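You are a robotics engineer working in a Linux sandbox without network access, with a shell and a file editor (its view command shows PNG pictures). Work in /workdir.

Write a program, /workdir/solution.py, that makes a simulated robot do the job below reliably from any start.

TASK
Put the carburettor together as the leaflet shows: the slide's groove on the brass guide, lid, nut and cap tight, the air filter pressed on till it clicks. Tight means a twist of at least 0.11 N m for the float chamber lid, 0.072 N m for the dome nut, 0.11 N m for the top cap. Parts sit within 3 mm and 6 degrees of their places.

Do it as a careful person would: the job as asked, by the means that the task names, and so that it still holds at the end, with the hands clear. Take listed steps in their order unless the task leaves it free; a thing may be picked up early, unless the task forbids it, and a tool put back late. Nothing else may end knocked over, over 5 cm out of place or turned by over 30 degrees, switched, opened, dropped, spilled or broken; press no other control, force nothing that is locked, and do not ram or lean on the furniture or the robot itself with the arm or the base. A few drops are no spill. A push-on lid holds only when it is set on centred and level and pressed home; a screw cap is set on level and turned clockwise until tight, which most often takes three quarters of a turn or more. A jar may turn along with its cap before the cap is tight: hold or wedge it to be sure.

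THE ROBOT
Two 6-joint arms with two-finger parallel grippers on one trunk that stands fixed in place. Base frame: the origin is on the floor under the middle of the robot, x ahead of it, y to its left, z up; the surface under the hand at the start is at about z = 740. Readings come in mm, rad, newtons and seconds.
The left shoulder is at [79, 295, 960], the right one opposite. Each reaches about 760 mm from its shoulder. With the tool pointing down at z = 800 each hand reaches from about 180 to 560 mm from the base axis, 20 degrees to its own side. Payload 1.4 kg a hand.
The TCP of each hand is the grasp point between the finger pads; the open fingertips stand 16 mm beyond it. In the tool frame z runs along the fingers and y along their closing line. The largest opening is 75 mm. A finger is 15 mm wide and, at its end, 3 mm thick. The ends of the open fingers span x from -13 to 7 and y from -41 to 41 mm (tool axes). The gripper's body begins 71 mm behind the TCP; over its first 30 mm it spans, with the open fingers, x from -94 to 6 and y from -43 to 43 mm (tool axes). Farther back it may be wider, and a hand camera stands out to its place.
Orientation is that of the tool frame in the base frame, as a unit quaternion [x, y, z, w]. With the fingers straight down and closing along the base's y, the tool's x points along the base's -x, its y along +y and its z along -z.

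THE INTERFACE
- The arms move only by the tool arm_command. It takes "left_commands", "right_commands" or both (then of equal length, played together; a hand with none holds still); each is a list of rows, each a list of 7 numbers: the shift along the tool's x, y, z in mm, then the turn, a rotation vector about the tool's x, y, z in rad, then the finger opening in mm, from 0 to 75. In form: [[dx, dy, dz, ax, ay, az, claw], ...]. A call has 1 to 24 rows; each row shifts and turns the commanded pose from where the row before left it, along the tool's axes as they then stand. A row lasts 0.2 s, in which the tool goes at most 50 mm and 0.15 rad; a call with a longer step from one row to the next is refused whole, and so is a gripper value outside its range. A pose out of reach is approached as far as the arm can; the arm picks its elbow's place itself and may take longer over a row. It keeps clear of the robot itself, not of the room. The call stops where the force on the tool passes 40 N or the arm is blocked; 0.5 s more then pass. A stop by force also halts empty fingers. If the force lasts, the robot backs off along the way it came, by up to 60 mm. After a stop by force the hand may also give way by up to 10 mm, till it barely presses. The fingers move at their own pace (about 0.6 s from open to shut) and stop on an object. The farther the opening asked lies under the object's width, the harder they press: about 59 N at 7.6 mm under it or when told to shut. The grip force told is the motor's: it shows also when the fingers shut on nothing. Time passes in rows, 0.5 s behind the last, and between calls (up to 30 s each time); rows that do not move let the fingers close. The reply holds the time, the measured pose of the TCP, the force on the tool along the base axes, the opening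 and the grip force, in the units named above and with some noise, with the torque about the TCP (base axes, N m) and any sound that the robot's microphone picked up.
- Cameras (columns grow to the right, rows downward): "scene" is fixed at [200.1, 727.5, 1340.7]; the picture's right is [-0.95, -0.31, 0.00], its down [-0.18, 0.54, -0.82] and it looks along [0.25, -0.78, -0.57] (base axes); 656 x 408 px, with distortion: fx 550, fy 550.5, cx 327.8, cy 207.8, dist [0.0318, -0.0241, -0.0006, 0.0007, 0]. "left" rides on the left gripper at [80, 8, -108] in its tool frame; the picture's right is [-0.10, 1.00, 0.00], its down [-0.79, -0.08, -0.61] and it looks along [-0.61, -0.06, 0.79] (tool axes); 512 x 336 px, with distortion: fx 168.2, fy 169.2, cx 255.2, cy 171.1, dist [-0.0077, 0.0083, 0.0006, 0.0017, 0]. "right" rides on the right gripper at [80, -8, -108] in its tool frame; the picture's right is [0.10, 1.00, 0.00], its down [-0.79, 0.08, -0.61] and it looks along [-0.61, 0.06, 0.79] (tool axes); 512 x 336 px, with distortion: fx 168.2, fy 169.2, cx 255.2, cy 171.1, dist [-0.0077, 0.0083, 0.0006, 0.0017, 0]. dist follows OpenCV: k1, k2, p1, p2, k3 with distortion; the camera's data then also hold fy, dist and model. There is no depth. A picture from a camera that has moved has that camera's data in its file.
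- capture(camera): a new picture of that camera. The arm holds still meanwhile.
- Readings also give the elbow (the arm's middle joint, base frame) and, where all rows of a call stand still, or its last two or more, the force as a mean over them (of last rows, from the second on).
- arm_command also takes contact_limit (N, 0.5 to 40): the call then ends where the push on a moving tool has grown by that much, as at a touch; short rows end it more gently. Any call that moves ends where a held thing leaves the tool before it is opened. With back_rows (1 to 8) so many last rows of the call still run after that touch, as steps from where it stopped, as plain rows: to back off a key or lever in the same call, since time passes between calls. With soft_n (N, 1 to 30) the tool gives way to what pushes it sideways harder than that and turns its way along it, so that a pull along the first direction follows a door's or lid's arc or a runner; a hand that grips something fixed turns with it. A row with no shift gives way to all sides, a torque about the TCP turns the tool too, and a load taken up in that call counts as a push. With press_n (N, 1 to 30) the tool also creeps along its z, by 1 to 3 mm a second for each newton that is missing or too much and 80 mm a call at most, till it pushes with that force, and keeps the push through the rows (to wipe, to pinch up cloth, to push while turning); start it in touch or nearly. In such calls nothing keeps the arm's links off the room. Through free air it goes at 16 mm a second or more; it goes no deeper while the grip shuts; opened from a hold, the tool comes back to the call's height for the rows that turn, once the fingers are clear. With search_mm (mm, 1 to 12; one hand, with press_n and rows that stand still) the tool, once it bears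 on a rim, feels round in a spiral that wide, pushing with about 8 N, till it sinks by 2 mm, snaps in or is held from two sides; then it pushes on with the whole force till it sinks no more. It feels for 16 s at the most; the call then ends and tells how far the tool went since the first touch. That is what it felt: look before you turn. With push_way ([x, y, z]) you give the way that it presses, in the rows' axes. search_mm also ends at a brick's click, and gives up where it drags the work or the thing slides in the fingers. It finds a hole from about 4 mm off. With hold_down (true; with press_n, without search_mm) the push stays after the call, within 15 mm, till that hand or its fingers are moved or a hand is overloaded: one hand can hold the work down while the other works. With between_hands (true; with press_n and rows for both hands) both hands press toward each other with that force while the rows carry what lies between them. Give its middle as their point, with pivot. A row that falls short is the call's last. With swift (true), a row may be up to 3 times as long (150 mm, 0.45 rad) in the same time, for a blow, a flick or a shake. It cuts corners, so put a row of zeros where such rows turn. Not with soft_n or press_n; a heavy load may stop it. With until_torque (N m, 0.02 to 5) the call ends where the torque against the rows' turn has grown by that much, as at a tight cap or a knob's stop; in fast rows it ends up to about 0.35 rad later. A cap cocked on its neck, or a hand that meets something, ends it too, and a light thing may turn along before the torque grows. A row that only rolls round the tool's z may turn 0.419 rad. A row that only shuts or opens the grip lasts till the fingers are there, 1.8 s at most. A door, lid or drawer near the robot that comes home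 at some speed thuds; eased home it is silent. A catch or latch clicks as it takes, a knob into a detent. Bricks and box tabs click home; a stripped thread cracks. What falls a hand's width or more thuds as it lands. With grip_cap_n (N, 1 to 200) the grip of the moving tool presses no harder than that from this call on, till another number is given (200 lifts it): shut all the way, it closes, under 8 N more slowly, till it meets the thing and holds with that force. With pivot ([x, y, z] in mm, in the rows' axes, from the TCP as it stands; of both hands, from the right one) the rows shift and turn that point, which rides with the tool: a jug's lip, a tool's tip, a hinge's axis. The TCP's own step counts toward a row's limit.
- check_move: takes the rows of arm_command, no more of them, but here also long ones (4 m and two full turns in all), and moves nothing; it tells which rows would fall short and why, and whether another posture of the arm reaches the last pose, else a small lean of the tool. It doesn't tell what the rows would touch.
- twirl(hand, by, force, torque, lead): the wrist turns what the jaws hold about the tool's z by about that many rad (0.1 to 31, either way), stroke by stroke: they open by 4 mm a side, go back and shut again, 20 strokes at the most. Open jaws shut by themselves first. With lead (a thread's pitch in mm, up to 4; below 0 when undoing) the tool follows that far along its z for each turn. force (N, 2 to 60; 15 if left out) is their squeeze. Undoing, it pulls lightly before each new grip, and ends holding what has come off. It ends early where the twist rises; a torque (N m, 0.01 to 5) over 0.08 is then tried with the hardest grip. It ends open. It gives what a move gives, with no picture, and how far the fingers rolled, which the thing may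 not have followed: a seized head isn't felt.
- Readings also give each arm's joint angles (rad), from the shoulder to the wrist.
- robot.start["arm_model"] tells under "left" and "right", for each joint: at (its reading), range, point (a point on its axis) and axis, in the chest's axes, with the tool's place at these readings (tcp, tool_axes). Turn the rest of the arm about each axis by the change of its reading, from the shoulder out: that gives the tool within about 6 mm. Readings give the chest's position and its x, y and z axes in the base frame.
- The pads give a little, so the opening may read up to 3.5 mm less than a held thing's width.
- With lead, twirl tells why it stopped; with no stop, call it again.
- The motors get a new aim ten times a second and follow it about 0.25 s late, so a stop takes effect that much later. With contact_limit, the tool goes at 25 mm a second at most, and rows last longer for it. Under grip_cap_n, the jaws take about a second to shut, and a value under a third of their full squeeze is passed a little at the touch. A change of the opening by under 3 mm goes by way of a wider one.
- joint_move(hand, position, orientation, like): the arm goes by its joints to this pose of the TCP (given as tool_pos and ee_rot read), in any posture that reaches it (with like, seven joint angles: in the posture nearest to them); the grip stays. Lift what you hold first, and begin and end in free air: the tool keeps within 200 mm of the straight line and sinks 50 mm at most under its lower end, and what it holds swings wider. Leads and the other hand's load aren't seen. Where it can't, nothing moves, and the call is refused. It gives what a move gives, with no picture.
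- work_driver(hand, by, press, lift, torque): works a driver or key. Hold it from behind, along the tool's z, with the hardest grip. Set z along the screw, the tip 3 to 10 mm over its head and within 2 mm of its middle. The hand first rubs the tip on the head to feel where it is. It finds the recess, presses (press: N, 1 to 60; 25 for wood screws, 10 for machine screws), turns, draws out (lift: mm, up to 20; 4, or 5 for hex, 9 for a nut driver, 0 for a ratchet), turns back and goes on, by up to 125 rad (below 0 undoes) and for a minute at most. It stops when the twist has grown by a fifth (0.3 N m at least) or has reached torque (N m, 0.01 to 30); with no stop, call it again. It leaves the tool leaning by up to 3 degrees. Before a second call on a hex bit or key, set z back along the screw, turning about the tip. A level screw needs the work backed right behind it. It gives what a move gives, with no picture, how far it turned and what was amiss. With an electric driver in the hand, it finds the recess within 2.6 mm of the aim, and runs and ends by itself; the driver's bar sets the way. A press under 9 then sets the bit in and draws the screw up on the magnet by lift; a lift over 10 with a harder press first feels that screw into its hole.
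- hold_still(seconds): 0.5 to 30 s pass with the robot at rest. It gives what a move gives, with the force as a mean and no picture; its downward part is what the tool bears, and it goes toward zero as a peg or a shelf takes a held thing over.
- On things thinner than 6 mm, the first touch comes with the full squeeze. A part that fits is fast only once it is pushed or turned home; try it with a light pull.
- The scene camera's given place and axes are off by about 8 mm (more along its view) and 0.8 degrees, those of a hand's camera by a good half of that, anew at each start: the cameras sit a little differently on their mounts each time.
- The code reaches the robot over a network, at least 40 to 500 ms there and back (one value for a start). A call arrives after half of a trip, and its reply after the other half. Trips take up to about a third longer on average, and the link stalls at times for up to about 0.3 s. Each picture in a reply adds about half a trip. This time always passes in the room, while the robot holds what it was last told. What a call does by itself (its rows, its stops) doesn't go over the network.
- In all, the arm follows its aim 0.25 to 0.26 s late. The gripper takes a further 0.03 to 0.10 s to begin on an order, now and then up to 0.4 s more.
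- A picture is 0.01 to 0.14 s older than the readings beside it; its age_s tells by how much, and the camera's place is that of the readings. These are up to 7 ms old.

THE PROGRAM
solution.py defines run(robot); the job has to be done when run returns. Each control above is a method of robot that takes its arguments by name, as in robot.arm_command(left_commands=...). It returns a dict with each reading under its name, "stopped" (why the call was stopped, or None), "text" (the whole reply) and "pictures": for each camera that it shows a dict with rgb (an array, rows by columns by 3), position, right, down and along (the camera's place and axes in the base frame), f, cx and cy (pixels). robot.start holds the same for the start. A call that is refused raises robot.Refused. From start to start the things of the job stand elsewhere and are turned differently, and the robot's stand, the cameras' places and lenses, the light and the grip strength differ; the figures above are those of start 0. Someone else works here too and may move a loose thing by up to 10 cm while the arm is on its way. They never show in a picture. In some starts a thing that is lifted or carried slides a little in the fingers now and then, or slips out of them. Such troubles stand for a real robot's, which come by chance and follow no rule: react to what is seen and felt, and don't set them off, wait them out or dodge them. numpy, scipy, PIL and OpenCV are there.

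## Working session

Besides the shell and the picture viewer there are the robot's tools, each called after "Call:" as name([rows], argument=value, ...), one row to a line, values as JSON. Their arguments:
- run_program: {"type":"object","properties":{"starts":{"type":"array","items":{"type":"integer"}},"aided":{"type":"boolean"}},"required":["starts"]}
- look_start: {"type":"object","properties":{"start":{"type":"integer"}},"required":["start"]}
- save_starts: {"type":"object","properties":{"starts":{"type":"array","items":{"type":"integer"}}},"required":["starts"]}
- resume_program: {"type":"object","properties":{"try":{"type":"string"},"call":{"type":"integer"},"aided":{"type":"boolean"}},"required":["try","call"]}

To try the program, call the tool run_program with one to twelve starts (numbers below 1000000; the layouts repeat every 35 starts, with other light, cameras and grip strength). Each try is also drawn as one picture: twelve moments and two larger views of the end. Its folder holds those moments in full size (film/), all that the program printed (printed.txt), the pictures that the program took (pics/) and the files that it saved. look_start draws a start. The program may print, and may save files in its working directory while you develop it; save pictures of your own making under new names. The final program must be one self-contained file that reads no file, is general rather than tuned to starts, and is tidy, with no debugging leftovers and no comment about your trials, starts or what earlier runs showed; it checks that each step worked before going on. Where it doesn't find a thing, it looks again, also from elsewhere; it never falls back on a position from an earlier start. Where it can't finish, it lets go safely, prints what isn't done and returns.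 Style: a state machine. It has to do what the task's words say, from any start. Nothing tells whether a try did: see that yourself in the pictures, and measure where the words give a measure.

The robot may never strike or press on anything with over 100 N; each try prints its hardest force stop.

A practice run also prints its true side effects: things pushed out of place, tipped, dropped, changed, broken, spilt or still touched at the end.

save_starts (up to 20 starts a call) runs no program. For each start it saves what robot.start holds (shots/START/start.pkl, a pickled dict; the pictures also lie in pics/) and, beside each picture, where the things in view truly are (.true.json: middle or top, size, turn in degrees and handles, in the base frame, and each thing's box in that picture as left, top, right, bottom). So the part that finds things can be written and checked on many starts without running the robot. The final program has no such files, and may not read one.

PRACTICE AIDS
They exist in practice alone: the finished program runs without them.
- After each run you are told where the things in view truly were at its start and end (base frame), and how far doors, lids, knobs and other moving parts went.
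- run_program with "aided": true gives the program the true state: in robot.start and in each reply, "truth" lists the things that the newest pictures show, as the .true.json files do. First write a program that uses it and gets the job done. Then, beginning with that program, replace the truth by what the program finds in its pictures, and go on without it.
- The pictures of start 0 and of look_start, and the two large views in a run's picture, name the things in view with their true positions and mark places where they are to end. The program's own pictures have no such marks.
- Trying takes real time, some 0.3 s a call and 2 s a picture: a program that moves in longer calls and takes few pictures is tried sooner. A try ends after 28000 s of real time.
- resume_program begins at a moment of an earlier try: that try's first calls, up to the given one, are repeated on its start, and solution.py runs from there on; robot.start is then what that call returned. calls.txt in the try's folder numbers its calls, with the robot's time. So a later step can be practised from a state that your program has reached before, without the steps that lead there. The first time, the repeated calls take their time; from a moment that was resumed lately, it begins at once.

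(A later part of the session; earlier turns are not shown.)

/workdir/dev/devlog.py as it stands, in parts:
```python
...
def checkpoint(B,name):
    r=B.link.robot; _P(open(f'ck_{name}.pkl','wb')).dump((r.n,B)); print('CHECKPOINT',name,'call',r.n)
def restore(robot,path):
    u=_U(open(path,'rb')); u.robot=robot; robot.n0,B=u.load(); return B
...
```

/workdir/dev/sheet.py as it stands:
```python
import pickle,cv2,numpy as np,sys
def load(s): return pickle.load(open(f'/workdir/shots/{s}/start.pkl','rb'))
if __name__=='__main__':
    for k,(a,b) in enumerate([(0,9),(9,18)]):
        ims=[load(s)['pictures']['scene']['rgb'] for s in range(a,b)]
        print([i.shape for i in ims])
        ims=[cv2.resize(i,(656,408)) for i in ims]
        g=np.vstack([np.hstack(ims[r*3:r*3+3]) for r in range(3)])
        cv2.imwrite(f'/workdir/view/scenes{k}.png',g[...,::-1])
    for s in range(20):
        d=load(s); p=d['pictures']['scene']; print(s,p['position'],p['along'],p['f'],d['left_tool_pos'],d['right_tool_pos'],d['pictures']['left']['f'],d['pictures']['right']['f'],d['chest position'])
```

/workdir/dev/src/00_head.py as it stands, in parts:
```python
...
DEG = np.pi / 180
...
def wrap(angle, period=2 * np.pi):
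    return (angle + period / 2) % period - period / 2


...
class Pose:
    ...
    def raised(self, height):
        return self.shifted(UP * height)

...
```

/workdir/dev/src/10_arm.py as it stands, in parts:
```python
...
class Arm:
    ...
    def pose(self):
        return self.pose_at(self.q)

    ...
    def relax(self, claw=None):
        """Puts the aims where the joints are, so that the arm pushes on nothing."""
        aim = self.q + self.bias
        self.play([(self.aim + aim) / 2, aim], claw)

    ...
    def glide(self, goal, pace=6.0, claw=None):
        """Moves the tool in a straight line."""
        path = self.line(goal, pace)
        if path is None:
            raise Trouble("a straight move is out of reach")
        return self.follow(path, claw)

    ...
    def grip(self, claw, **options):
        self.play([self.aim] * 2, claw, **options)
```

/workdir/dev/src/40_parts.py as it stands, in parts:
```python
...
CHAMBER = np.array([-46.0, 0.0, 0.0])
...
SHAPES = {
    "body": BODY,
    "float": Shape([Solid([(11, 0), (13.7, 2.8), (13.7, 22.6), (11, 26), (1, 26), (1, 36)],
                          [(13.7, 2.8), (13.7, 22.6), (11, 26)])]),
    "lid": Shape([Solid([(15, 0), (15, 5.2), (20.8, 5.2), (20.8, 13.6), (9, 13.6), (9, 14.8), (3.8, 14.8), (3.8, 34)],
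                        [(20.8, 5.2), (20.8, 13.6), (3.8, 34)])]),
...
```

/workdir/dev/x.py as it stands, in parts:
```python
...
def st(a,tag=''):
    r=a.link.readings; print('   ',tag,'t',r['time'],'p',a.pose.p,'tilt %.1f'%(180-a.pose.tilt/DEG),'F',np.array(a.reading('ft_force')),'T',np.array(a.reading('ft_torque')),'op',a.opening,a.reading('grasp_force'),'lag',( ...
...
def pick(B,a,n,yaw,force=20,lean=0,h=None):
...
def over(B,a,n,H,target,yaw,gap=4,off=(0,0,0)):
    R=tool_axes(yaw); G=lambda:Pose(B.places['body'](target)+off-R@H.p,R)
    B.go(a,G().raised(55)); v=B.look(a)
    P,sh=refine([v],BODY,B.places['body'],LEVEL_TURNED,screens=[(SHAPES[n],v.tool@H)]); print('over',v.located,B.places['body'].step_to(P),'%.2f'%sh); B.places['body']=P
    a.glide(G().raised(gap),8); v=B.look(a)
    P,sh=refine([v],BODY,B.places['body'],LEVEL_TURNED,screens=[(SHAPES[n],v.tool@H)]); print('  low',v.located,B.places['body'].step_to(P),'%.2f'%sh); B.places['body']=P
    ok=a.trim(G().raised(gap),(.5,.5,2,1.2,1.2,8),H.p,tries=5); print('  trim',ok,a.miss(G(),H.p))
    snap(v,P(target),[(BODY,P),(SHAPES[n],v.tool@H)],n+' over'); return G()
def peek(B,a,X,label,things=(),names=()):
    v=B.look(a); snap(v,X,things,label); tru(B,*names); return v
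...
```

```bash
cd /workdir/dev; cat src/20_view.py src/30_shape.py
```

```text
# ---------------------------------------------------------------- pictures

def given_pose(picture):
    axes = np.array([picture["right"], picture["down"], picture["along"]]).T
    return Pose(picture["position"], Rotation.from_matrix(axes).as_matrix())


def grey_of_gripper(picture):
    """The camera's colour cast, read off the grey gripper that is always in its picture."""
    colour = picture["rgb"][285:330, 225:285].reshape(-1, 3).mean(0) + 2
    return (colour / colour.mean()).astype(np.float32)


class View:
    """A picture without lens distortion and colour cast, with the place of its camera."""

    def __init__(self, picture, arm):
        self.arm, self.q, self.opening = arm, arm.q, arm.opening
        self.pose = arm.pose @ arm.mount
        self.K = np.array([[picture["f"], 0, picture["cx"]], [0, picture["fy"], picture["cy"]], [0, 0, 1]])
        self.size = picture["rgb"].shape[1::-1]
        maps = cv2.initUndistortRectifyMap(self.K, np.array(picture["dist"], float), None, self.K,
                                           self.size, cv2.CV_32FC1)
        rgb = cv2.remap(picture["rgb"].astype(np.float32), *maps, cv2.INTER_CUBIC)
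        inside = cv2.remap(np.ones(maps[0].shape, np.uint8), *maps, cv2.INTER_NEAREST)
        self.valid = cv2.erode(inside, np.ones((5, 5), np.uint8), borderValue=0)
        self.rgb = (np.maximum(rgb, 0) + 2) / arm.cast
        self.light = np.log(self.rgb @ np.float32([0.4, 0.45, 0.15]))
        smooth = np.log(blur(self.rgb, 0.8))
        self.red, self.yellow = smooth[..., 0] - smooth[..., 1], smooth[..., 1] - smooth[..., 2]
        bench = (self.red > 0.13) & (self.red < 0.42) & (self.yellow > 0.08) & (self.yellow < 0.42)
        bench = cv2.morphologyEx(bench.astype(np.uint8), cv2.MORPH_OPEN, np.ones((3, 3), np.uint8))
        self.bench = cv2.morphologyEx(bench, cv2.MORPH_CLOSE, np.ones((3, 3), np.uint8)) & self.valid
        tones = blur(self.rgb @ np.float32([[0.35, 2, 0], [0.45, -2, 1.6], [0.2, 0, -1.6]]), 0.6)
        level = blur(tones[..., 0], 3)[..., None] + 15
        self.slopes = [cv2.Scharr(tones, -1, *way) / 32 / level for way in ((1, 0), (0, 1))]

    @property
    def tool(self):
        return self.pose @ self.arm.mount.inverse()

    def shows(self, points):
        """Which points lie inside the picture and not behind the hand."""
        pixels = self.project(points)
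        inside = ((pixels > 3) & (pixels < np.array(self.size) - 4)).all(1)
        ahead = (points - self.pose.p) @ self.pose.R[:, 2] > 20
        return inside & ahead & ~Hand(self.tool, self.opening).hides(points, self.pose.p)

    def project(self, points, camera=None):
        camera = camera or self.pose
        local = (points - camera.p) @ camera.R
        return (local / np.maximum(local[..., 2:], 1.0)) @ self.K[:2].T

    def rays(self, pixels):
        """Unit rays through the pixels, in the camera's own axes."""
        return unit(np.c_[pixels, np.ones(len(pixels))] @ np.linalg.inv(self.K).T)

    def sample(self, image, pixels):
        pixels = np.asarray(pixels, np.float32)
        flat = pixels.reshape(-1, pixels.shape[-2], 2) if pixels.ndim > 2 else pixels[None]
        values = cv2.remap(image, flat, None, cv2.INTER_LINEAR)
        return values.reshape(pixels.shape[:-1] + image.shape[2:])

    def from_above(self, image, corner, shape, height=TABLE, cell=1.0):
        """The image laid on a level plane; rows run along x and columns along y from corner."""
        plane = np.array([[0, cell, corner[0]], [cell, 0, corner[1]], [0, 0, height]])
        plane[:, 2] -= self.pose.p
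        to_camera = self.pose.R.T @ plane
        flat = cv2.warpPerspective(image, self.K @ to_camera, shape[::-1],
                                   flags=cv2.INTER_LINEAR | cv2.WARP_INVERSE_MAP)
        a, b, c = to_camera[2]
        depth = (a * np.arange(shape[1]) + b * np.arange(shape[0])[:, None] + c).astype(np.float32)
        flat[depth < 10] = 0
        return flat, np.maximum(depth, 10)


class BenchMap:
    """The grain of mat and bench top at 1 mm a cell; it tells where a camera truly is."""

    CORNER, SHAPE, PATCH = np.array([100, -400]), (700, 800), 15

    def __init__(self):
        self.clear()

    def clear(self):
        self.total = np.zeros(self.SHAPE, np.float32)
        self.weight = np.zeros(self.SHAPE, np.float32)

    def grain(self, view):
        mask = cv2.erode(view.bench, np.ones((5, 5), np.uint8)).astype(np.float32)
        both, depth = view.from_above(np.dstack([view.light, mask]), self.CORNER, self.SHAPE)
        coarse = np.sqrt(depth ** 3 / (view.pose.p[2] - TABLE)) / view.K[0, 0]
        mask = ((both[..., 1] > 0.99) & (coarse < 2.4)).astype(np.float32)
        light = both[..., 0] * mask
        detail = blur(light, 1) / (blur(mask, 1) + 1e-4) - blur(light, 4) / (blur(mask, 4) + 1e-4)
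        return np.tanh(detail / 0.03) * mask, (mask / np.maximum(coarse, 0.8) ** 3).astype(np.float32)

    def add(self, view):
        grain, weight = self.grain(view)
        self.total += grain * weight
        self.weight += weight

    def match(self, view, reach):
        """Map cells that the view shows, and the camera's rays to them."""
        grain, weight = self.grain(view)
        known, half = self.total / (self.weight + 1e-6), self.PATCH
        shared = cv2.blur(((weight > 0) & (self.weight > 0)).astype(np.float32), (2 * half + 1,) * 2)
        cells, found = [], []
        for i, j in 48 + 16 * np.argwhere(shared[48:-48:16, 48:-48:16] > 0.6):
            wide = half + reach
            fit = cv2.matchTemplate(grain[i - wide:i + wide + 1, j - wide:j + wide + 1],
                                    known[i - half:i + half + 1, j - half:j + half + 1], cv2.TM_CCORR_NORMED)
            a, b = np.unravel_index(fit.argmax(), fit.shape)
            if fit[a, b] < 0.4 or not (0 < a < 2 * reach and 0 < b < 2 * reach):
                continue
            n = fit[a - 1:a + 2, b - 1:b + 2].astype(float)
            mixed = (n[0, 2] + n[2, 0] - n[0, 0] - n[2, 2]) / 4
            bend = np.array([[2 * n[1, 1] - n[0, 1] - n[2, 1], mixed], [mixed, 2 * n[1, 1] - n[1, 0] - n[1, 2]]])
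            if np.linalg.eigvalsh(bend)[0] > 0.02:
                fine = np.linalg.solve(bend, [(n[2, 1] - n[0, 1]) / 2, (n[1, 2] - n[1, 0]) / 2])
                cells.append([i, j])
                found.append(fine + [i + a - reach, j + b - reach])
        cells, found = (np.c_[np.reshape(c, (-1, 2)) + self.CORNER, np.full(len(c), TABLE)] for c in (cells, found))
        return cells, unit((found - view.pose.p) @ view.pose.R)

    def locate(self, view, reaches):
        """Moves the view to where it fits the map; returns how many patches agree."""
        expected, agree = view.pose, 0
        doubt = reaches[0] / 3
        for reach in reaches:
            cells, rays = self.match(view, reach)
            if len(cells) < 8:
                break
            for scale in np.geomspace(reach / 2, 0.4, 10):
                miss, slope = ray_misses(view.pose.p, rays @ view.pose.R.T, cells)
                size = np.linalg.norm(miss, axis=1)
                weight = 1 / (1 + (size / scale) ** 2) / max(scale, 0.6)
                A = (slope * weight[:, None, None]).reshape(-1, 6)
                pull = A.T @ (miss * weight[:, None]).ravel() + expected.step_to(view.pose) / doubt ** 2
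                view.pose = view.pose.stepped(-np.linalg.solve(A.T @ A + np.eye(6) / doubt ** 2, pull))
            agree = int((size < 0.3 + reaches[0] / 25).sum())
            agree *= agree > 0.3 * len(size)
        if agree < 12:
            view.pose = expected
            return 0
        return agree


def ray_misses(origins, rays, points):
    """By how much rays miss their points, and how that changes with a step of the camera."""
    to_point = points - origins
    distance = np.linalg.norm(to_point, axis=1)
    across = unit(np.cross(rays, [0.0, 1.0, 0.3]))
    basis = np.stack([across, np.cross(rays, across)], 1) * (LEVER / distance)[:, None, None]
    miss = np.einsum("nij,nj->ni", basis, to_point)
    basis = basis - miss[:, :, None] * (to_point / distance[:, None] ** 2)[:, None, :]
    return miss, -np.concatenate([basis, np.cross(to_point[:, None, :], basis) / LEVER], 2)


# How far the joints' zeros and the camera's mount may be off, and how far a pose strays from the model.
ERROR_SPREAD = np.array([1.5, 1.5, 2, 8, 4, 8, 0.3, 0.3, 0.3, 0.7, 0.7, 0.7, 9, 2.5, 3])
ERRORS, POSE_SPREAD = len(ERROR_SPREAD), 0.5


def model_miss(view):
    """How far a view lies from its arm's model, and how that changes with the arm's errors."""
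    arm = view.arm
    camera = arm.model_camera(view.q)
    tool, J = arm.jacobian(view.q + arm.offsets, camera.p - arm.errors[12:])
    return camera.step_to(view.pose), -np.hstack([J / LEVER, np.kron(np.eye(2), tool.R), np.eye(6, 3)])


def adjust_bundle(views, arms, bench):
    """Fits the views' poses, the map's patches and the arms' errors to each other."""
    matches = [bench.match(view, 5) for view in views]
    owner = np.concatenate([np.full(len(cells), i) for i, (cells, _) in enumerate(matches)])
    spots, spot = np.unique(np.vstack([cells for cells, _ in matches]), axis=0, return_inverse=True)
    rays = np.vstack([rays for _, rays in matches])
    first_arm, first_spot = 6 * len(views), 6 * len(views) + ERRORS * len(arms)
    size = first_spot + 2 * len(spots)
    columns = np.c_[6 * owner[:, None] + np.arange(6), first_spot + 2 * spot.reshape(-1, 1) + np.arange(2)]
    index = (np.repeat(np.arange(2 * len(owner)), 8), np.repeat(columns, 2, 0).ravel())
    for scale in (2.0, 1.0, 0.6, 0.4, 0.3, 0.3):
        origins, axes = np.array([v.pose.p for v in views]), np.array([v.pose.R for v in views])
        miss, slope = ray_misses(origins[owner], np.einsum("nij,nj->ni", axes[owner], rays), spots[spot.ravel()])
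        weight = 1 / np.sqrt(1 + (miss ** 2).sum(1) / scale ** 2) / 0.4
        slope = np.concatenate([slope, -slope[:, :, :2]], 2) * weight[:, None, None]
        blocks = [sparse.coo_matrix((slope.ravel(), index), (2 * len(owner), size))]
        misses = [(miss * weight[:, None]).ravel()]
        for i, view in enumerate(views):
            block, at = np.zeros((6, size)), first_arm + ERRORS * arms.index(view.arm)
            off, block[:, at:at + ERRORS] = model_miss(view)
            block[:, 6 * i:6 * i + 6] = np.eye(6)
            blocks.append(sparse.coo_matrix(block / POSE_SPREAD))
            misses.append(off / POSE_SPREAD)
        for k, arm in enumerate(arms):
            rows, values = arm_priors(arm)
            block = np.zeros((len(rows), size))
            block[:, first_arm + ERRORS * k:first_arm + ERRORS * (k + 1)] = rows
            blocks.append(sparse.coo_matrix(block))
            misses.append(values)
        A = sparse.vstack(blocks).tocsr()
        step = -spsolve((A.T @ A + 1e-5 * sparse.eye(size)).tocsc(), A.T @ np.concatenate(misses))
        for i, view in enumerate(views):
            view.pose = view.pose.stepped(step[6 * i:6 * i + 6])
        for k, arm in enumerate(arms):
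            arm.errors = arm.errors + step[first_arm + ERRORS * k:first_arm + ERRORS * (k + 1)]
        spots[:, :2] += step[first_spot:].reshape(-1, 2)
    bench.clear()
    for view in views:
        bench.add(view)


def arm_priors(arm):
    """What is known of an arm's errors without the map, as weighted rows and their misses."""
    return np.diag(1 / ERROR_SPREAD), arm.errors / ERROR_SPREAD


def refit_errors(arm, views):
    """Fits an arm's errors to those of its views whose poses the map gave."""
    for _ in range(2):
        rows, misses = arm_priors(arm)
        for view in views:
            off, slope = model_miss(view)
            weight = 1 / np.sqrt(POSE_SPREAD ** 2 + 0.1 * off @ off)
            rows, misses = np.vstack([rows, slope * weight]), np.r_[misses, off * weight]
        arm.errors = arm.errors - np.linalg.lstsq(rows, misses, rcond=None)[0]


def calibrate(views, arms, bench):
    """Builds the map from the views and learns both arms' errors; returns the views that fit."""
    bench.clear()
    for view in views:
        view.pose = view.arm.model_camera(view.q)
    waiting = sorted(views, key=lambda view: -(bench.grain(view)[1] > 0).sum())
    placed = [waiting.pop(0)]
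    bench.add(placed[0])
    for _ in range(3):
        for view in list(waiting):
            kin = [other for other in placed if other.arm is view.arm] or placed
            other = min(kin, key=lambda other: length(other.pose.step_to(view.pose)))
            view.pose = view.arm.model_camera(view.q)
            if other.arm is view.arm:
                view.pose = other.pose @ other.arm.model_camera(other.q).inverse() @ view.pose
            if bench.locate(view, (32, 16, 8)):
                waiting.remove(view)
                placed.append(view)
                bench.add(view)
                if len(placed) in (3, 7):
                    adjust_bundle(placed, arms, bench)
        adjust_bundle(placed, arms, bench)
    return placed


# ---------------------------------------------------------------- fitting outlines

class Solid:
    """A turned shape: its outline of (radius, height) from the foot up, and the circles that show."""

    def __init__(self, outline, rims=(), at=None, sides=True):
        self.radii, self.heights = np.array(outline, float).T
        self.heights = self.heights + 1e-6 * np.arange(len(outline))
        self.rims, self.at, self.sides = rims, at or Pose(), sides

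    def holds(self, points, margin=0.3):
        local = (points - self.at.p) @ self.at.R
        height = local[..., 2]
        return ((height > self.heights[0] + margin) & (height < self.heights[-1] - margin)
                & (np.hypot(local[..., 0], local[..., 1]) < np.interp(height, self.heights, self.radii) - margin))

    def edges(self, eye):
        """Points and tangents of the rims and of the outline as seen from eye."""
        eye = self.at.inverse()(eye)
        points, tangents = [np.zeros((0, 3))], [np.zeros((0, 3))]
        for radius, height in self.rims:
            angle = np.linspace(0, 2 * np.pi, int(12 + 2.6 * radius), endpoint=False)
            points.append(np.c_[radius * np.cos(angle), radius * np.sin(angle), np.full(len(angle), height)])
            tangents.append(np.c_[-np.sin(angle), np.cos(angle), 0 * angle])
        for i in range(len(self.radii) - 1 if self.sides else 0):
            out, up = np.diff(self.radii[i:i + 2])[0], np.diff(self.heights[i:i + 2])[0]
            if up < 0.5:
                continue
            count = int(np.ceil(np.hypot(out, up) / 1.5))
            share = (np.arange(count) + 0.5) / count
            radius, height = self.radii[i] + out * share, self.heights[i] + up * share
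            cosine = (radius + out / up * (eye[2] - height)) / max(np.hypot(*eye[:2]), 1e-6)
            radius, height, cosine = (values[np.abs(cosine) < 1] for values in (radius, height, cosine))
            for side in (-1, 1):
                angle = heading(eye) + side * np.arccos(cosine)
                points.append(np.c_[radius * np.cos(angle), radius * np.sin(angle), height])
                tangents.append(unit(np.c_[out * np.cos(angle), out * np.sin(angle), np.full(len(angle), up)]))
        return self.at(np.vstack(points)), np.vstack(tangents) @ self.at.R.T


class Shape:
    """Solids that move together, and straight edges on them as (from, to, outward normal)."""

    STEPS = np.array([0.7, 1.5, 2.5, 4, 6, 8, 11, 14, 18, 23, 29, 36, 44, 54, 66, 80])

    def __init__(self, solids, lines=()):
        self.solids, self.lines = solids, lines

    def hides(self, points, eye):
        probes = points[:, None] + unit(eye - points)[:, None] * self.STEPS[:, None]
        return np.any([solid.holds(probes).any(1) for solid in self.solids], 0)

    def edges(self, eye):
        parts = [solid.edges(eye) for solid in self.solids]
        for start, end, normal in self.lines:
            start, end = np.array(start, float), np.array(end, float)
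            if unit(eye - start) @ normal > 0.1:
                count = int(length(end - start) / 1.2) + 1
                parts.append((np.linspace(start, end, count), np.tile(unit(end - start), (count, 1))))
        points, tangents = (np.vstack(values) for values in zip(*parts))
        seen = ~self.hides(points, eye)
        return points[seen], tangents[seen]


def seen_edges(view, shape, pose, screens=()):
    """A shape's visible edge points, their pixels and their normals in a view."""
    points, tangents = shape.edges(pose.inverse()(view.pose.p))
    world = pose(points)
    pixels = view.project(world)
    along = unit(view.project(world + 0.2 * tangents @ pose.R.T) - pixels)
    seen = view.shows(world)
    for screen, place in screens:
        seen &= ~screen.hides(place.inverse()(world), place.inverse()(view.pose.p))
    return points[seen], pixels[seen], np.c_[-along[seen, 1], along[seen, 0]]


def edge_strength(view, pixels, normals):
    """How sharply the colour changes across the normals, and along them."""
    slopes = view.sample(view.slopes[0], pixels), view.sample(view.slopes[1], pixels)
    x, y = normals[..., :1], normals[..., 1:]
    return (np.linalg.norm(slopes[0] * x + slopes[1] * y, axis=-1),
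            np.linalg.norm(slopes[1] * x - slopes[0] * y, axis=-1))


def edge_score(view, pixels, normals):
    across, along = edge_strength(view, pixels, normals)
    return np.tanh(across / 0.1) - np.tanh(along / 0.1)


def best_shift(views, shape, pose, shifts, screens=()):
    """The shift of the shape that puts it best on the views' edges, and its score."""
    total, count = np.zeros(len(shifts)), 0
    for view in views:
        points, pixels, normals = seen_edges(view, shape, pose, screens)
        if len(points) > 10:
            total += edge_score(view, view.project(pose(points) + shifts[:, None]), normals).sum(1)
            count += len(points)
    return pose.shifted(shifts[total.argmax()]), total.max() / max(count, 60)


def level_shifts(reach, cell=0.8):
    ticks = np.arange(-reach, reach + cell / 2, cell)
    return np.array([[x, y, 0] for x in ticks for y in ticks if x * x + y * y <= 1.1 * reach * reach])


def edge_misses(view, pixels, normals, reach):
    """How far along its normal each point's nearest clear edge lies, and how much it counts."""
    ticks = np.arange(-reach - 0.5, reach + 0.51, 0.25)
    across, along = edge_strength(view, pixels[:, None] + normals[:, None] * ticks[:, None], normals[:, None])
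    middle = across[:, 1:-1]
    peak = (middle >= across[:, :-2]) & (middle > across[:, 2:]) & (middle > 1.3 * along[:, 1:-1])
    worth = peak * np.tanh(middle / 0.12) * np.exp(-0.5 * (ticks[1:-1] / reach) ** 2)
    row, at = np.arange(len(pixels)), worth.argmax(1) + 1
    before, top, after = across[row, at - 1], across[row, at], across[row, at + 1]
    fine = np.clip((after - before) / (2 * (2 * top - before - after) + 1e-9), -0.5, 0.5)
    return ticks[at] + 0.25 * fine, (worth.max(1) > 0) * np.tanh(top / 0.1)


LEVEL = (20, 20, 0, 0, 0, 0)              # a round thing that stands on a known height
LEVEL_TURNED = (20, 20, 0, 0, 0, 200)     # one whose turn shows as well


def refine(views, shape, pose, spread, expected=None, axes=np.eye(3), screens=(), reaches=(2.5, 1.5, 1.5, 1, 1)):
    """Moves a shape onto the edges in the views.

    spread tells how far it may stray from expected along and about axes (turns times LEVER).
    Returns the pose and the share of its edge points that lie on edges."""
    expected = expected or pose
    freedom = np.kron(np.eye(2), axes) * np.array(spread, float)
    share = 0.0
    for reach in reaches:
        rows, misses, worths = [], [], []
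        for view in views:
            points, pixels, normals = seen_edges(view, shape, pose, screens)
            if len(points) > 5:
                miss, worth = edge_misses(view, pixels, normals, reach)
                world = pose(points)
                slope = np.stack([((view.project(world + 0.1 * way) - pixels) * normals).sum(1) / 0.1
                                  for way in np.eye(3)], 1)
                rows.append(np.c_[slope, np.cross(world - pose.p, slope) / LEVER] @ freedom)
                misses.append(miss)
                worths.append(worth)
        if not rows:
            return pose, 0.0
        A, miss, worth = np.vstack(rows), np.concatenate(misses), np.concatenate(worths)
        strayed, step = np.linalg.pinv(freedom) @ expected.step_to(pose), np.zeros(6)
        for _ in range(3):
            left = miss - A @ step
            weight = (worth / (1 + (left / (0.35 * reach)) ** 2) / 0.6 ** 2)[:, None]
            step = np.linalg.solve(A.T @ (weight * A) + np.eye(6), (weight * A).T @ miss - strayed)
        pose = pose.stepped(freedom @ step)
        share = float((worth * (np.abs(left) < 0.6)).sum() / max(len(left), 40))
    return pose, share


# The edges of a finger that its camera sees against the bench, and how far a camera may be off its mount.
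FINGER_EDGES = [((7, 2.5, 14), (7, 4.5, 3), 7), ((7.3, 2.6, -1), (6.7, 20.6, -44), 24),
                ((-12, -0.2, 5.8), (-50, 2.5, -35.7), 20)]
MOUNT_SPREAD = np.array([4, 4, 5, 1, 1, 1])


def finger_edges(view, mount):
    """Points on the fingers' edges in the tool frame, their pixels and their normals."""
    lines = [(np.linspace(*edge) + [0, view.opening / 2, 0]) * [1, side, 1]
             for edge in FINGER_EDGES for side in (-1, 1)]
    along = np.vstack([unit(np.gradient(view.project(line, mount), axis=0)) for line in lines])
    points = np.vstack(lines)
    return points, view.project(points, mount), np.c_[-along[:, 1], along[:, 0]]


def fit_mount(views, given):
    """Where the camera truly sits on its hand, from the fingers in its pictures."""
    shifts = np.mgrid[-10:11, -9:10, -14:15].reshape(3, -1).T.astype(float)
    score = -0.02 * (shifts ** 2).sum(1)
    for view in views[:4]:
        points, _, normals = finger_edges(view, given)
        score += edge_score(view, view.project(points - shifts[:, None], given), normals).sum(1)
    mount = given.shifted(shifts[score.argmax()])
    for reach in (2, 2, 1.5, 1, 1):
        rows, misses = [np.diag(1 / MOUNT_SPREAD)], [-given.step_to(mount) / MOUNT_SPREAD]
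        for view in views:
            points, pixels, normals = finger_edges(view, mount)
            miss, worth = edge_misses(view, pixels, normals, reach)
            weight = np.sqrt(worth / (1 + (miss / (0.3 * reach)) ** 2) / len(views)) / 0.5
            slope = [((view.project(points, mount.stepped(0.01 * way)) - pixels) * normals).sum(1) / 0.01
                     for way in np.eye(6)]
            rows.append((slope * weight).T)
            misses.append(miss * weight)
        mount = mount.stepped(np.linalg.lstsq(np.vstack(rows), np.concatenate(misses), rcond=None)[0])
    return mount
```

```bash
cd /workdir/dev; cat src/40_parts.py src/50_bench.py devlog.py x.py e6.py e5.py e4.py off.py v.py snaps.py ../mk.sh
```

```text
# ---------------------------------------------------------------- the parts

ALONG_X, ALONG_Y = turn([0, np.pi / 2, 0]), turn([-np.pi / 2, 0, 0])

# The body's origin is under the tower; x points to the brass screw and -y out of the intake.
CHAMBER = np.array([-46.0, 0.0, 0.0])
CHAMBER_TOP, TOWER_TOP, TUBE_HEIGHT, TUBE_END = 50.0, 76.0, 33.7, 34.0
BODY = Shape([
    Solid([(19.3, 0), (19.7, CHAMBER_TOP)], [(19.7, CHAMBER_TOP), (15.3, CHAMBER_TOP), (19.3, 0)], Pose(CHAMBER)),
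    Solid([(16, 0), (16, 5), (13.6, 14), (13.6, TOWER_TOP)], [(13.6, TOWER_TOP), (8.8, TOWER_TOP), (16, 0)]),
    Solid([(11.4, -TUBE_END), (12.4, -33), (12.4, -27), (13.2, -27), (13.2, 25.5), (14.1, 25.5), (14.1, 32),
           (12.1, TUBE_END)],
          [(8.7, -TUBE_END), (11.4, -TUBE_END), (13.2, -27), (14.1, 25.5), (9, TUBE_END), (12.1, TUBE_END)],
          Pose([0, 0, TUBE_HEIGHT], ALONG_Y)),
    Solid([(2, 12), (2, 20), (4.3, 20), (4.3, 24.4)], [(4.3, 24.4)], Pose([0, 0, 28.8], ALONG_X))])

DOME = [(6.3 * np.cos(a), 9.7 + 6.3 * np.sin(a)) for a in np.linspace(0, np.pi / 2, 7)]
SHAPES = {
    "body": BODY,
    "float": Shape([Solid([(11, 0), (13.7, 2.8), (13.7, 22.6), (11, 26), (1, 26), (1, 36)],
                          [(13.7, 2.8), (13.7, 22.6), (11, 26)])]),
    "lid": Shape([Solid([(15, 0), (15, 5.2), (20.8, 5.2), (20.8, 13.6), (9, 13.6), (9, 14.8), (3.8, 14.8), (3.8, 34)],
                        [(20.8, 5.2), (20.8, 13.6), (3.8, 34)])]),
    "union": Shape([Solid([(8.8, 0), (8.8, 9.9), (8.1, 10.8)], [(8.8, 0), (8.8, 9.9), (3.9, 10.8)]),
                    Solid([(2.7, -23), (2.7, -8)], [(2.7, -23)], Pose([0, 0, 5.8], ALONG_X))]),
    "nut": Shape([Solid([(7.4, 0), (7.4, 9)] + DOME, [(7.4, 0)])]),
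    "slide": Shape([Solid([(8.5, 0), (8.5, 30), (2.9, 30), (2.9, 33)], [(8.5, 0), (8.5, 30)])]),
    "spring": Shape([Solid([(6, 0), (6, 30)], [(5.5, 0), (5.5, 30)])]),
    "cap": Shape([Solid([(16.6, 0), (16.6, 9.6), (13.2, 14), (9.2, 18), (3.5, 20), (3.5, 25), (2.2, 25), (2.2, 29)],
                        [(16.6, 0), (16.6, 9.6)])]),
    "filter": Shape([Solid([(17, 0), (17, 9.6), (24.6, 9.6), (24.6, 10.8), (23.7, 10.8), (23.7, 25), (24.6, 25),
                            (24.6, 26), (12, 27.3), (0, 28)], [(24.6, 9.6), (24.6, 25.5)])]),
}
# ---------------------------------------------------------------- what the robot knows of the bench

# Places of the left hand for the first pictures as (x, y, z, yaw, lean); the right hand mirrors them.
SURVEY = [(300, 80, 880, -10, 0), (400, 120, 870, -55, 10), (480, 110, 880, 10, 25),
          (380, 60, 870, 45, -5), (520, 20, 880, -25, 35), (340, 20, 850, -85, 15)]


class Bench:
    """The arms, the map and the places of the parts."""

    def __init__(self, robot):
        self.link = Link(robot)
        self.arms = [Arm(self.link, side) for side in ("left", "right")]
        self.map = BenchMap()
        self.views = []
        self.places = {}

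    def capture(self, arm):
        return View(self.link.call("capture", camera=arm.side)["pictures"][arm.side], arm)

    def look(self, arm):
        """Takes a picture and corrects the arm's pose by the map."""
        view = self.capture(arm)
        view.located = self.map.locate(view, (8, 4))
        if view.located:
            arm.drift = view.pose @ arm.model_camera(view.q).inverse()
            self.map.add(view)
        return view

    def go(self, arm, pose, claw=None):
        arm.drift = Pose()
        q = arm.solve(pose, arm.seed_for(pose))
        if q is None:
            raise Trouble("out of reach")
        arm.swing(q, claw)

    def park(self, arm):
        self.go(arm, Pose([230, np.sign(arm.base[1]) * 300, 980], tool_axes(0)))

    def survey(self):
        self.park(self.arms[1])
        for arm in self.arms:
            side = np.sign(arm.base[1])
            for x, y, z, yaw, lean in SURVEY:
                self.go(arm, Pose([x, side * y, z], tool_axes(side * yaw * DEG, lean * DEG)))
                self.views.append(self.capture(arm))
            self.park(arm)
            arm.seen_mount = fit_mount(self.views[-len(SURVEY):], arm.seen_mount)
        self.views = calibrate(self.views, self.arms, self.map)
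        adjust_bundle(self.views, self.arms, self.map)


import pickle, time as _time, traceback, os, glob, json, sys
np.set_printoptions(precision=2, suppress=True, linewidth=170)
START=int(os.getcwd().split('start')[-1].split('_')[0])
class Logged:
    def __init__(s,robot,n0=0): s._r=robot; s.start=robot.start; s.Refused=robot.Refused; s.log=[('start',{},robot.start)]; s.t0=_time.time(); s.n0=n0
    def __getattr__(s,n):
        if n.startswith('__'): raise AttributeError(n)
        def f(**k):
            o=getattr(s._r,n)(**k); s.log.append((n,k,o))
            x={a:b for a,b in o.items() if not a.startswith(('left_','right_','chest','left joints','right joints')) and a not in('text','time','pictures','truth','taken') and b}
            for l in o.get('text','').split('\n'):
                if l and l.split(':')[0] not in o and n!='capture' and not l.startswith('truth'): x[l[:150]]=1
            if x: print('  [%d] %s'%(s.n,n),x)
            return o
        return f
    @property
    def n(s): return s.n0+len(s.log)-1
    def save(s):
        pickle.dump(s.log,open('log.pkl','wb')); print('calls',s.n,'pics',sum(n=='capture' for n,_,_ in s.log),'real %.0f s'%(_time.time()-s.t0),'cpu %.0f'%_time.process_time())
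class _P(pickle.Pickler):
    def persistent_id(s,o):
        if isinstance(o,Logged): return 'robot'
        if isinstance(o,type) and globals().get(o.__name__) is o and o.__module__==__name__: return 'c:'+o.__name__
class _U(pickle.Unpickler):
    def persistent_load(s,i): return s.robot if i=='robot' else globals()[i[2:]]
def checkpoint(B,name):
    r=B.link.robot; _P(open(f'ck_{name}.pkl','wb')).dump((r.n,B)); print('CHECKPOINT',name,'call',r.n)
def restore(robot,path):
    u=_U(open(path,'rb')); u.robot=robot; robot.n0,B=u.load(); return B
def truth0():
    T={}
    for f in glob.glob(f'/workdir/shots/{START%35}/pics/*.true.json'):
        for t in json.load(open(f))['things']: T[t['name'].split()[-1]]=t
    return T
def tpose(n,t): return standing(*t['centre'][:2],t['yaw']*DEG)@Pose({'body':[21,-4,0],'union':[7,0,0]}.get(n,[0,0,0]))
def near(V,X,n): return sorted([v for v in V if v.shows(np.array([X],float))[0]],key=lambda v:length(v.pose.p-X))[:n]
def upright(v,X,half=30,px=8):
    X=np.array(X,float); a=X-v.pose.p; d=length(a); a/=d; r=unit(np.cross(a,UP)); dn=np.cross(a,r)
    u,w=np.meshgrid(np.arange(-half*px,half*px)/px,np.arange(-half*px,half*px)/px)
    uv=v.project(X+u[...,None]*r+w[...,None]*dn).astype(np.float32)
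    im=cv2.remap(np.clip(255*(v.rgb/255)**.75,0,255).astype(np.uint8),uv,None,cv2.INTER_CUBIC)
    return im,lambda P:np.stack([(P-v.pose.p)@r,(P-v.pose.p)@dn],-1)/((P-v.pose.p)@a)[...,None]*d*px+half*px
_snaps=[0]
def snap(v,X,things=(),label='',half=50):
    im,pr=upright(v,X,half,200/half)
    for k,(shape,pose) in enumerate(things):
        for p in pr(pose(seen_edges(v,shape,pose)[0])):
            if np.abs(p).max()<1e4: cv2.circle(im,tuple(int(c) for c in np.round(p*16)),10,[(0,255,255),(255,255,0),(255,0,255)][k%3],-1,cv2.LINE_AA,4)
    cv2.putText(im,f'{_snaps[0]} {label}',(3,14),0,.5,(255,255,0),1,cv2.LINE_AA); cv2.imwrite('snap%03d.jpg'%_snaps[0],im[:400,:400,::-1]); _snaps[0]+=1
def from_truth(B):
    T=truth0(); off=np.zeros(3)
    for n in('filter','body','lid','float','cap','union','nut','slide','spring'):
        if n not in T: continue
        P=tpose(n,T[n]); W=near(B.views,P.p+[0,0,15],6)
        Q,sc=best_shift(W,SHAPES[n],P.shifted(off),level_shifts(22 if n=='filter' else 5,1.1)); Q,sh=refine(W,SHAPES[n],Q,LEVEL_TURNED if n in('body','union') else LEVEL)
        if n=='filter': off=Q.p-P.p
        B.places[n]=Q; print(n,Q.p,Q.p-P.p,'%.2f %.2f'%(sc,sh))
def run(robot):
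    robot=Logged(robot)
    try: main(robot)
    except Exception: traceback.print_exc(file=sys.stdout)
    finally: robot.save()
GRIPS={'float':(27.4,27),'lid':(41.6,22),'union':(17.6,18),'nut':(15,17.5),'slide':(17,36),'spring':(12,34),'cap':(33.2,17.5),'filter':(48,28),'body':(27,72)}
def st(a,tag=''):
    r=a.link.readings; print('   ',tag,'t',r['time'],'p',a.pose.p,'tilt %.1f'%(180-a.pose.tilt/DEG),'F',np.array(a.reading('ft_force')),'T',np.array(a.reading('ft_torque')),'op',a.opening,a.reading('grasp_force'),'lag',((a.aim-a.q)*1000).round())
def tru(B,*names):
    for t in B.link.robot.log[-1][2].get('truth',[]) or []:
        if t['name'].split()[-1] in names: print('      TRUE',t['name'],t['centre'],t['yaw'],t['tilt'],t['foot_top_z'])
def pick(B,a,n,yaw,force=20,lean=0,h=None):
    w,h0=GRIPS[n]; h=h or h0; sp=LEVEL_TURNED if n in('body','union') else LEVEL
    G=lambda:Pose(B.places[n].p+UP*h,tool_axes(yaw,lean))
    B.go(a,G().raised(100),min(75,w+24)); a.glide(G().raised(50),12); v=B.look(a)
    P,sh=refine([v],SHAPES[n],B.places[n],sp); print('pick',n,v.located,P.p-B.places[n].p,'%.2f'%sh); B.places[n]=P
    a.glide(G()); a.trim(G(),(1,1,1.5,1.5,1.5,5),tries=3); v=B.look(a); st(a,'at')
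    P,sh=refine([v],SHAPES[n],P,sp); print('  down',v.located,P.p-B.places[n].p,'%.2f'%sh,'in tool',(v.tool.inverse()@P).p); snap(v,P.p+UP*15,[(SHAPES[n],P)],n+' open')
    a.grip(0,grip_cap_n=force); st(a,'shut'); v=B.look(a)
    P,sh=refine([v],SHAPES[n],P,sp); H=v.tool.inverse()@P; print('  shut',v.located,'%.2f'%sh,H.p)
    a.glide(a.pose.raised(25),5); a.glide(a.pose.raised(max(860-a.pose.p[2],10)),15); v=B.look(a)
    P,sh=refine([v],SHAPES[n],v.tool@H,(1,1,1,2,4,2),axes=v.tool.R); H2=v.tool.inverse()@P; print('  up',v.located,'%.2f'%sh,H.step_to(H2)); snap(v,P.p+UP*15,[(SHAPES[n],P)],n+' held'); st(a,'up')
    return H
def over(B,a,n,H,target,yaw,gap=4,off=(0,0,0)):
    R=tool_axes(yaw); G=lambda:Pose(B.places['body'](target)+off-R@H.p,R)
    B.go(a,G().raised(55)); v=B.look(a)
    P,sh=refine([v],BODY,B.places['body'],LEVEL_TURNED,screens=[(SHAPES[n],v.tool@H)]); print('over',v.located,B.places['body'].step_to(P),'%.2f'%sh); B.places['body']=P
    a.glide(G().raised(gap),8); v=B.look(a)
    P,sh=refine([v],BODY,B.places['body'],LEVEL_TURNED,screens=[(SHAPES[n],v.tool@H)]); print('  low',v.located,B.places['body'].step_to(P),'%.2f'%sh); B.places['body']=P
    ok=a.trim(G().raised(gap),(.5,.5,2,1.2,1.2,8),H.p,tries=5); print('  trim',ok,a.miss(G(),H.p))
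    snap(v,P(target),[(BODY,P),(SHAPES[n],v.tool@H)],n+' over'); return G()
def peek(B,a,X,label,things=(),names=()):
    v=B.look(a); snap(v,X,things,label); tru(B,*names); return v
def arc(a,centre,angle,step=.11):
    P=a.pose; q=a.q; n=int(abs(angle)/step)+1; path=[]
    for i in range(1,n+1):
        q=a.solve(P.turned_about(centre,UP*angle*i/n),q,0); path.append(q)
    return path
def rebody(B,a,screens=(),things=(),label=''):
    v=B.look(a); P0=B.places['body']; best=(-1,None)
    for d in np.arange(-100,31,4):
        Q=P0.turned_about(B.axis(),UP*d*DEG); Q,sc=best_shift([v],BODY,Q,level_shifts(6,1.5),screens=[(s,Q@p) for s,p in screens])
        if sc>best[0]: best=(sc,Q)
    P,sh=refine([v],BODY,best[1],LEVEL_TURNED,screens=[(s,best[1]@p) for s,p in screens]); B.places['body']=P
    print('  body',v.located,'sh %.2f'%sh,P.p,'yaw %.1f'%(P.yaw/DEG)); snap(v,B.axis()+UP*50,[(BODY,P)]+[(s,P@p) for s,p in screens],label); return v
def strokes(B,a,n,at,z,y0,y1,forces,w,grip=40,first=True):
    B.axis=lambda:B.places["body"](at*[1,1,0])
    for F in forces:
        c=B.axis(); S=Pose(c+UP*z,tool_axes(B.places['body'].yaw+y0*DEG))
        if not first:
            a.follow(arc(a,c,wrap(S.yaw-a.pose.yaw) if 0 else (S.yaw-a.pose.yaw+.5)%(2*np.pi)-.5,.125)); a.trim(S,(1,1,1.5,1.5,1.5,8),tries=3); print('  miss',a.miss(S)); a.relax(); a.grip(0,grip_cap_n=grip)
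        first=False; q=a.q; pt=a.pose.inverse()(c+UP*at[2]); f=-UP*F
        path=[q]*3+arc(a,c,-(y0-y1)*DEG); a.push(path,[f/3,2*f/3]+[f]*(len(path)-2),pt)
        print('F',F,'lag beyond strain',((a.aim-a.q-a.strain(a.q,f,pt))*1000).round()); a.relax()
        a.grip(w+9); rebody(B,a,[(SHAPES[n],Pose(at))],label=n); tru(B,n,'body')
    del B.axis
exec(open('/workdir/dev/x.py').read())
def main(robot):
    B=restore(robot,'/workdir/runs/014_start0/ck_lid.pkl'); L,R=B.arms
    strokes(B,L,'lid',CHAMBER+[0,0,46],67,225,135,[15]*7,41.6,first=False)
    checkpoint(B,'lid'); L.glide(L.pose.raised(50),10); peek(B,L,L.pose.p-UP*60,'end')
def main(robot):
    B=Bench(robot); B.survey(); from_truth(B); checkpoint(B,'survey')
    for a in B.arms:
        sg=np.sign(a.base[1]); print(1000*a.friction,1000*a.bias)
        for x,y,z,yaw in[(400,60,880,0),(340,0,860,-60),(450,100,870,30)]:
            G=Pose([x,sg*y,z],tool_axes(sg*yaw*DEG)); B.go(a,G.raised(25)); m=a.miss(G.raised(25))
            a.glide(G); m2=a.miss(G); n=robot.n
            ok=a.trim(G,(1,1,1,1.2,1.2,8)); print(m,m2,'trim',ok,robot.n-n,a.miss(G),end=' ')
            H=G.raised(-5); n=robot.n; ok=a.trim(H,(.4,.4,.4,1.2,1.2,8),spare=1); n=robot.n-n
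            q=a.q; d=a.miss(H)[2]/a.jacobian(q)[1][2,1]; a.follow([q+np.eye(6)[1]*d*s for s in(.33,.66,1)]); print('fine',ok,n,a.miss(H),((a.q-q)*1000).round())
        B.park(a)
SURVEY=[(300,80,880,-10,0),(400,120,870,-55,10),(480,110,880,10,25),(380,60,870,45,-5),(520,20,880,-25,35),(340,20,850,-85,15)]
def run(robot):
    robot=Logged(robot); link=Link(robot); arms=[Arm(link,s) for s in('left','right')]
    try:
        def park(a):
            sg=np.sign(a.base[1]); P=Pose([230,sg*300,980],tool_axes(0)); a.swing(a.solve(P,a.seed_for(P)))
        park(arms[1])
        for a in arms:
            sg=np.sign(a.base[1])
            for x,y,z,yaw,lean in SURVEY:
                P=Pose([x,sg*y,z],tool_axes(sg*yaw*DEG,lean*DEG)); q=a.solve(P,a.seed_for(P))
                if q is None: print('no',x,y); continue
                a.swing(q); robot.log[-1][2]['aim']=a.aim.copy(); robot.log[-1][2]['want']=q
                link.call('capture',camera=a.side)
            park(a)
        link.call('capture',camera='scene')
    finally: robot.save()
import sys,glob,pickle,json,time; sys.path.insert(0,'/workdir/dev')
from v import grid,log,pics
for f in sorted(glob.glob('/workdir/dev/src/*.py')): exec(compile(open(f).read(),f,'exec'))
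np.set_printoptions(precision=2, suppress=True, linewidth=170)
SURV=[0,1,9,13,16,17,19,20,21,23,31,33]
def truth(s):
    T={}
    for f in glob.glob(f'/workdir/shots/{s%35}/pics/*.true.json'):
        for t in json.load(open(f))['things']: T[t['name'].split()[-1]]=t
    return T
class FakeRobot:
    def __init__(s,L): s.start=L[0][2]
def load_views(L,sides=('left','right')):
    link=Link(FakeRobot(L)); arms={s:Arm(link,s) for s in sides}; cast={s:grey_of_gripper(L[0][2]['pictures'][s]) for s in arms}; V=[]
    for i,(n,k,o) in enumerate(L):
        if 'left_tool_pos' in o: link.readings=o
        if 'aim' in o: arms[[x[:-9] for x in k if x.endswith('_commands')][0]].aim=o['aim']
        if n=='capture' and k['camera'] in arms:
            a=arms[k['camera']]; v=View(o['pictures'][a.side],a); v.i=i; V.append(v)
    return list(arms.values()),V
def show(v): return np.clip(255*(v.rgb/255)**.75,0,255).astype(np.uint8)
def upright(v,X,half=30,px=8):
    X=np.array(X,float); a=X-v.pose.p; d=length(a); a/=d; r=unit(np.cross(a,UP)); dn=np.cross(a,r)
    u,w=np.meshgrid(np.arange(-half*px,half*px)/px,np.arange(-half*px,half*px)/px)
    uv=v.project(X+u[...,None]*r+w[...,None]*dn).astype(np.float32)
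    im=cv2.remap(show(v),uv,None,cv2.INTER_CUBIC)
    def pr(P):
        Y=np.array(P)-v.pose.p; return np.stack([Y@r,Y@dn],-1)/(Y@a)[...,None]*d*px+half*px
    return im,pr
def draw(im,pts,col=(0,255,255),r=12):
    for p in np.reshape(pts,(-1,2)):
        if np.isfinite(p).all() and np.abs(p).max()<1e4: cv2.circle(im,tuple(int(v) for v in np.round(p*16)),r,col,-1,cv2.LINE_AA,4)
def tpose(n,t): return standing(*t['centre'][:2],t['yaw']*DEG)@Pose({'body':[21,-4,0],'union':[7,0,0]}.get(n,[0,0,0]))
def near(V,X,n):
    ok=[v for v in V if v.shows(np.array([X],float))[0]]
    return sorted(ok,key=lambda v:length(v.pose.p-X))[:n]
def overlay(v,things,X,half=30,px=6):
    im,pr=upright(v,X,half,px)
    for shape,pose in things: draw(im,pr(pose(seen_edges(v,shape,pose)[0])))
    return im
import pickle,cv2,numpy as np,sys,glob
def log(run):
    g=glob.glob(f'/workdir/runs/{run}*/log.pkl' if not run.endswith('/') else f'/workdir/runs/{run}log.pkl'); return pickle.load(open(sorted(g)[0],'rb'))
def pics(L):
    return [(i,c,p) for i,(n,k,o) in enumerate(L) for c,p in o.get('pictures',{}).items()]
def grid(ims,cols,name,scale=1,labels=None):
    ims=[cv2.resize(np.ascontiguousarray(i),None,fx=scale,fy=scale,interpolation=cv2.INTER_CUBIC) if scale!=1 else i.copy() for i in ims]
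    H=max(i.shape[0] for i in ims); W=max(i.shape[1] for i in ims)
    rows=(len(ims)+cols-1)//cols
    g=np.zeros((rows*H,cols*W,3),np.uint8)
    for k,i in enumerate(ims):
        if labels: cv2.putText(i,str(labels[k]),(3,14),0,0.5,(255,255,0),1,cv2.LINE_AA)
        g[k//cols*H:k//cols*H+i.shape[0],k%cols*W:k%cols*W+i.shape[1]]=i
    cv2.imwrite(f'/workdir/view/{name}.png',g[...,::-1])
import sys,glob,cv2; sys.path.insert(0,'/workdir/dev')
from v import grid
fs=sorted(glob.glob(f'/workdir/runs/{sys.argv[1]}/snap*.jpg'))
if len(sys.argv)>2: fs=[fs[i] for i in eval('np.r_[%s]'%sys.argv[2],{'np':__import__('numpy')}) if i<len(fs)]
print(len(fs)); grid([cv2.imread(f)[...,::-1] for f in fs[:16]],4,'a')
#!/bin/bash
cd /workdir; cat dev/src/*.py dev/devlog.py dev/$1.py > solution.py; python -m py_compile solution.py && rm -rf __pycache__
```

View /workdir/start0/pics/000_scene.png

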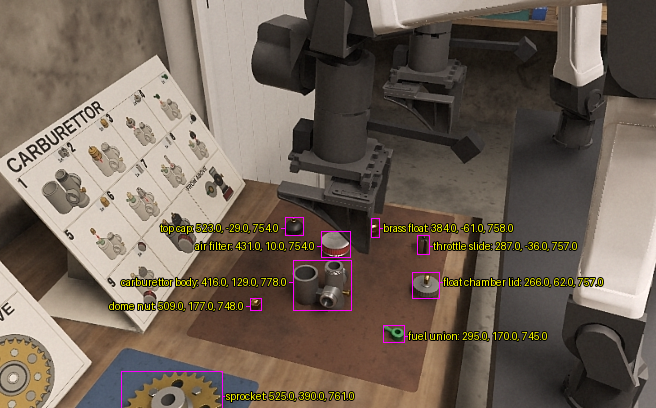

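```bash
cd /workdir; ls view runs; ls runs/015_start0 | head -50; cat shots/0/pics/000_scene.true.json | head -c 3000; cat dev/leaf.py
```

```text
runs:
002_start1
004_start0
005_start0
006_start0
007_start0
007_start1
007_start13
007_start16
007_start17
007_start19
007_start20
007_start21
007_start23
007_start31
007_start33
007_start9
008_start0
008_start9
009_start0
009_start9
010_start0
011_start0
012_start0
013_start0
014_start0
015_start0

view:
a.png
b.png
scenes0.png
scenes1.png
calls.txt
ck_lid.pkl
film
film.png
log.pkl
pics
printed.txt
snap000.jpg
snap001.jpg
snap002.jpg
snap003.jpg
snap004.jpg
snap005.jpg
snap006.jpg
snap007.jpg
solution.py
{"time_s": 0.0, "things": [{"name": "carburettor body", "centre": [416.0, 129.0, 778.0], "size": [90.0, 60.0, 76.0], "yaw": 180.0, "tilt": 0, "foot_top_z": [740.0, 816.0], "box": [293, 260, 351, 310]}, {"name": "brass float", "centre": [384.0, -61.0, 758.0], "size": [28.0, 28.0, 36.0], "yaw": 13.0, "tilt": 0, "foot_top_z": [740.0, 776.0], "box": [371, 218, 379, 237]}, {"name": "fuel union", "centre": [295.0, 170.0, 745.0], "size": [32.0, 18.0, 11.0], "yaw": 158.0, "tilt": 0, "foot_top_z": [740.0, 751.0], "box": [383, 325, 404, 342]}, {"name": "throttle slide", "centre": [287.0, -36.0, 757.0], "size": [17.0, 17.0, 34.0], "yaw": 119.0, "tilt": 0, "foot_top_z": [740.0, 774.0], "box": [417, 235, 429, 254]}, {"name": "slide spring", "centre": [496.0, -111.0, 755.0], "size": [13.0, 13.0, 30.0], "yaw": -169.0, "tilt": 0, "foot_top_z": [740.0, 770.0]}, {"name": "float chamber lid", "centre": [266.0, 62.0, 757.0], "size": [42.0, 42.0, 34.0], "yaw": 159.0, "tilt": 0, "foot_top_z": [740.0, 774.0], "box": [412, 272, 439, 298]}, {"name": "dome nut", "centre": [509.0, 177.0, 748.0], "size": [16.0, 14.0, 16.0], "yaw": 75.0, "tilt": 0, "foot_top_z":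 [740.0, 756.0], "box": [250, 298, 261, 310]}, {"name": "top cap", "centre": [523.0, -29.0, 754.0], "size": [34.0, 34.0, 29.0], "yaw": -26.0, "tilt": 0, "foot_top_z": [740.0, 769.0], "box": [285, 217, 303, 235]}, {"name": "air filter", "centre": [431.0, 10.0, 754.0], "size": [49.0, 49.0, 28.0], "yaw": -180.0, "tilt": 0, "foot_top_z": [740.0, 768.0], "box": [321, 231, 350, 257]}, {"name": "sprocket", "centre": [525.0, 390.0, 761.0], "size": [119.0, 119.0, 42.0], "yaw": -70.0, "tilt": 0, "foot_top_z": [740.0, 782.0], "box": [121, 371, 222, 417]}, {"name": "wheel hub", "centre": [525.0, 555.0, 768.0], "size": [132.0, 132.0, 56.0], "yaw": -90.0, "tilt": 0, "foot_top_z": [740.0, 796.0]}]}import sys; sys.path.insert(0,'/workdir/dev')
from sheet import *
im=load(3)['pictures']['scene']['rgb']
cv2.imwrite('view/a.png',cv2.resize(im[30:360,370:656],None,fx=4,fy=4,interpolation=cv2.INTER_CUBIC)[...,::-1])
im=load(0)['pictures']['scene']['rgb']
cv2.imwrite('view/b.png',cv2.resize(im[50:340,0:460],None,fx=4,fy=4,interpolation=cv2.INTER_CUBIC)[...,::-1])
```

```bash
cd /workdir/dev; cat > e7.py <<'E'
exec(open('/workdir/dev/x.py').read())
def main(robot):
    B=restore(robot,'/workdir/runs/015_start0/ck_lid.pkl'); L,R=B.arms
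    L.glide(L.pose.raised(70),10)
    print(B.places['body'].yaw/DEG,B.places['union'].yaw/DEG)
    H=pick(B,L,'union',10*DEG)
    turn_=wrap(B.places['body'].yaw-B.places['union'].yaw); print('turn',turn_/DEG)
    G=over(B,L,'union',H,CHAMBER+[0,0,79],-125*DEG)
    checkpoint(B,'unionover')
    for d in (-3,-8,-14,-18):
        L.glide(G.raised(d),3); st(L,'d%d'%d)
    peek(B,L,B.places['body'](CHAMBER+[0,0,65]),'in',[(SHAPES['union'],L.pose@H)],['union','body','lid'])
    L.relax(); L.grip(30); v=peek(B,L,B.places['body'](CHAMBER+[0,0,65]),'open',[(SHAPES['union'],L.pose@H)],['union','body','lid'])
    L.glide(L.pose.raised(40),8); v=peek(B,L,B.places['body'](CHAMBER+[0,0,65]),'up',[],['union','body','lid'])
    checkpoint(B,'union')
E
../mk.sh e7
```

```text
(no output)
```

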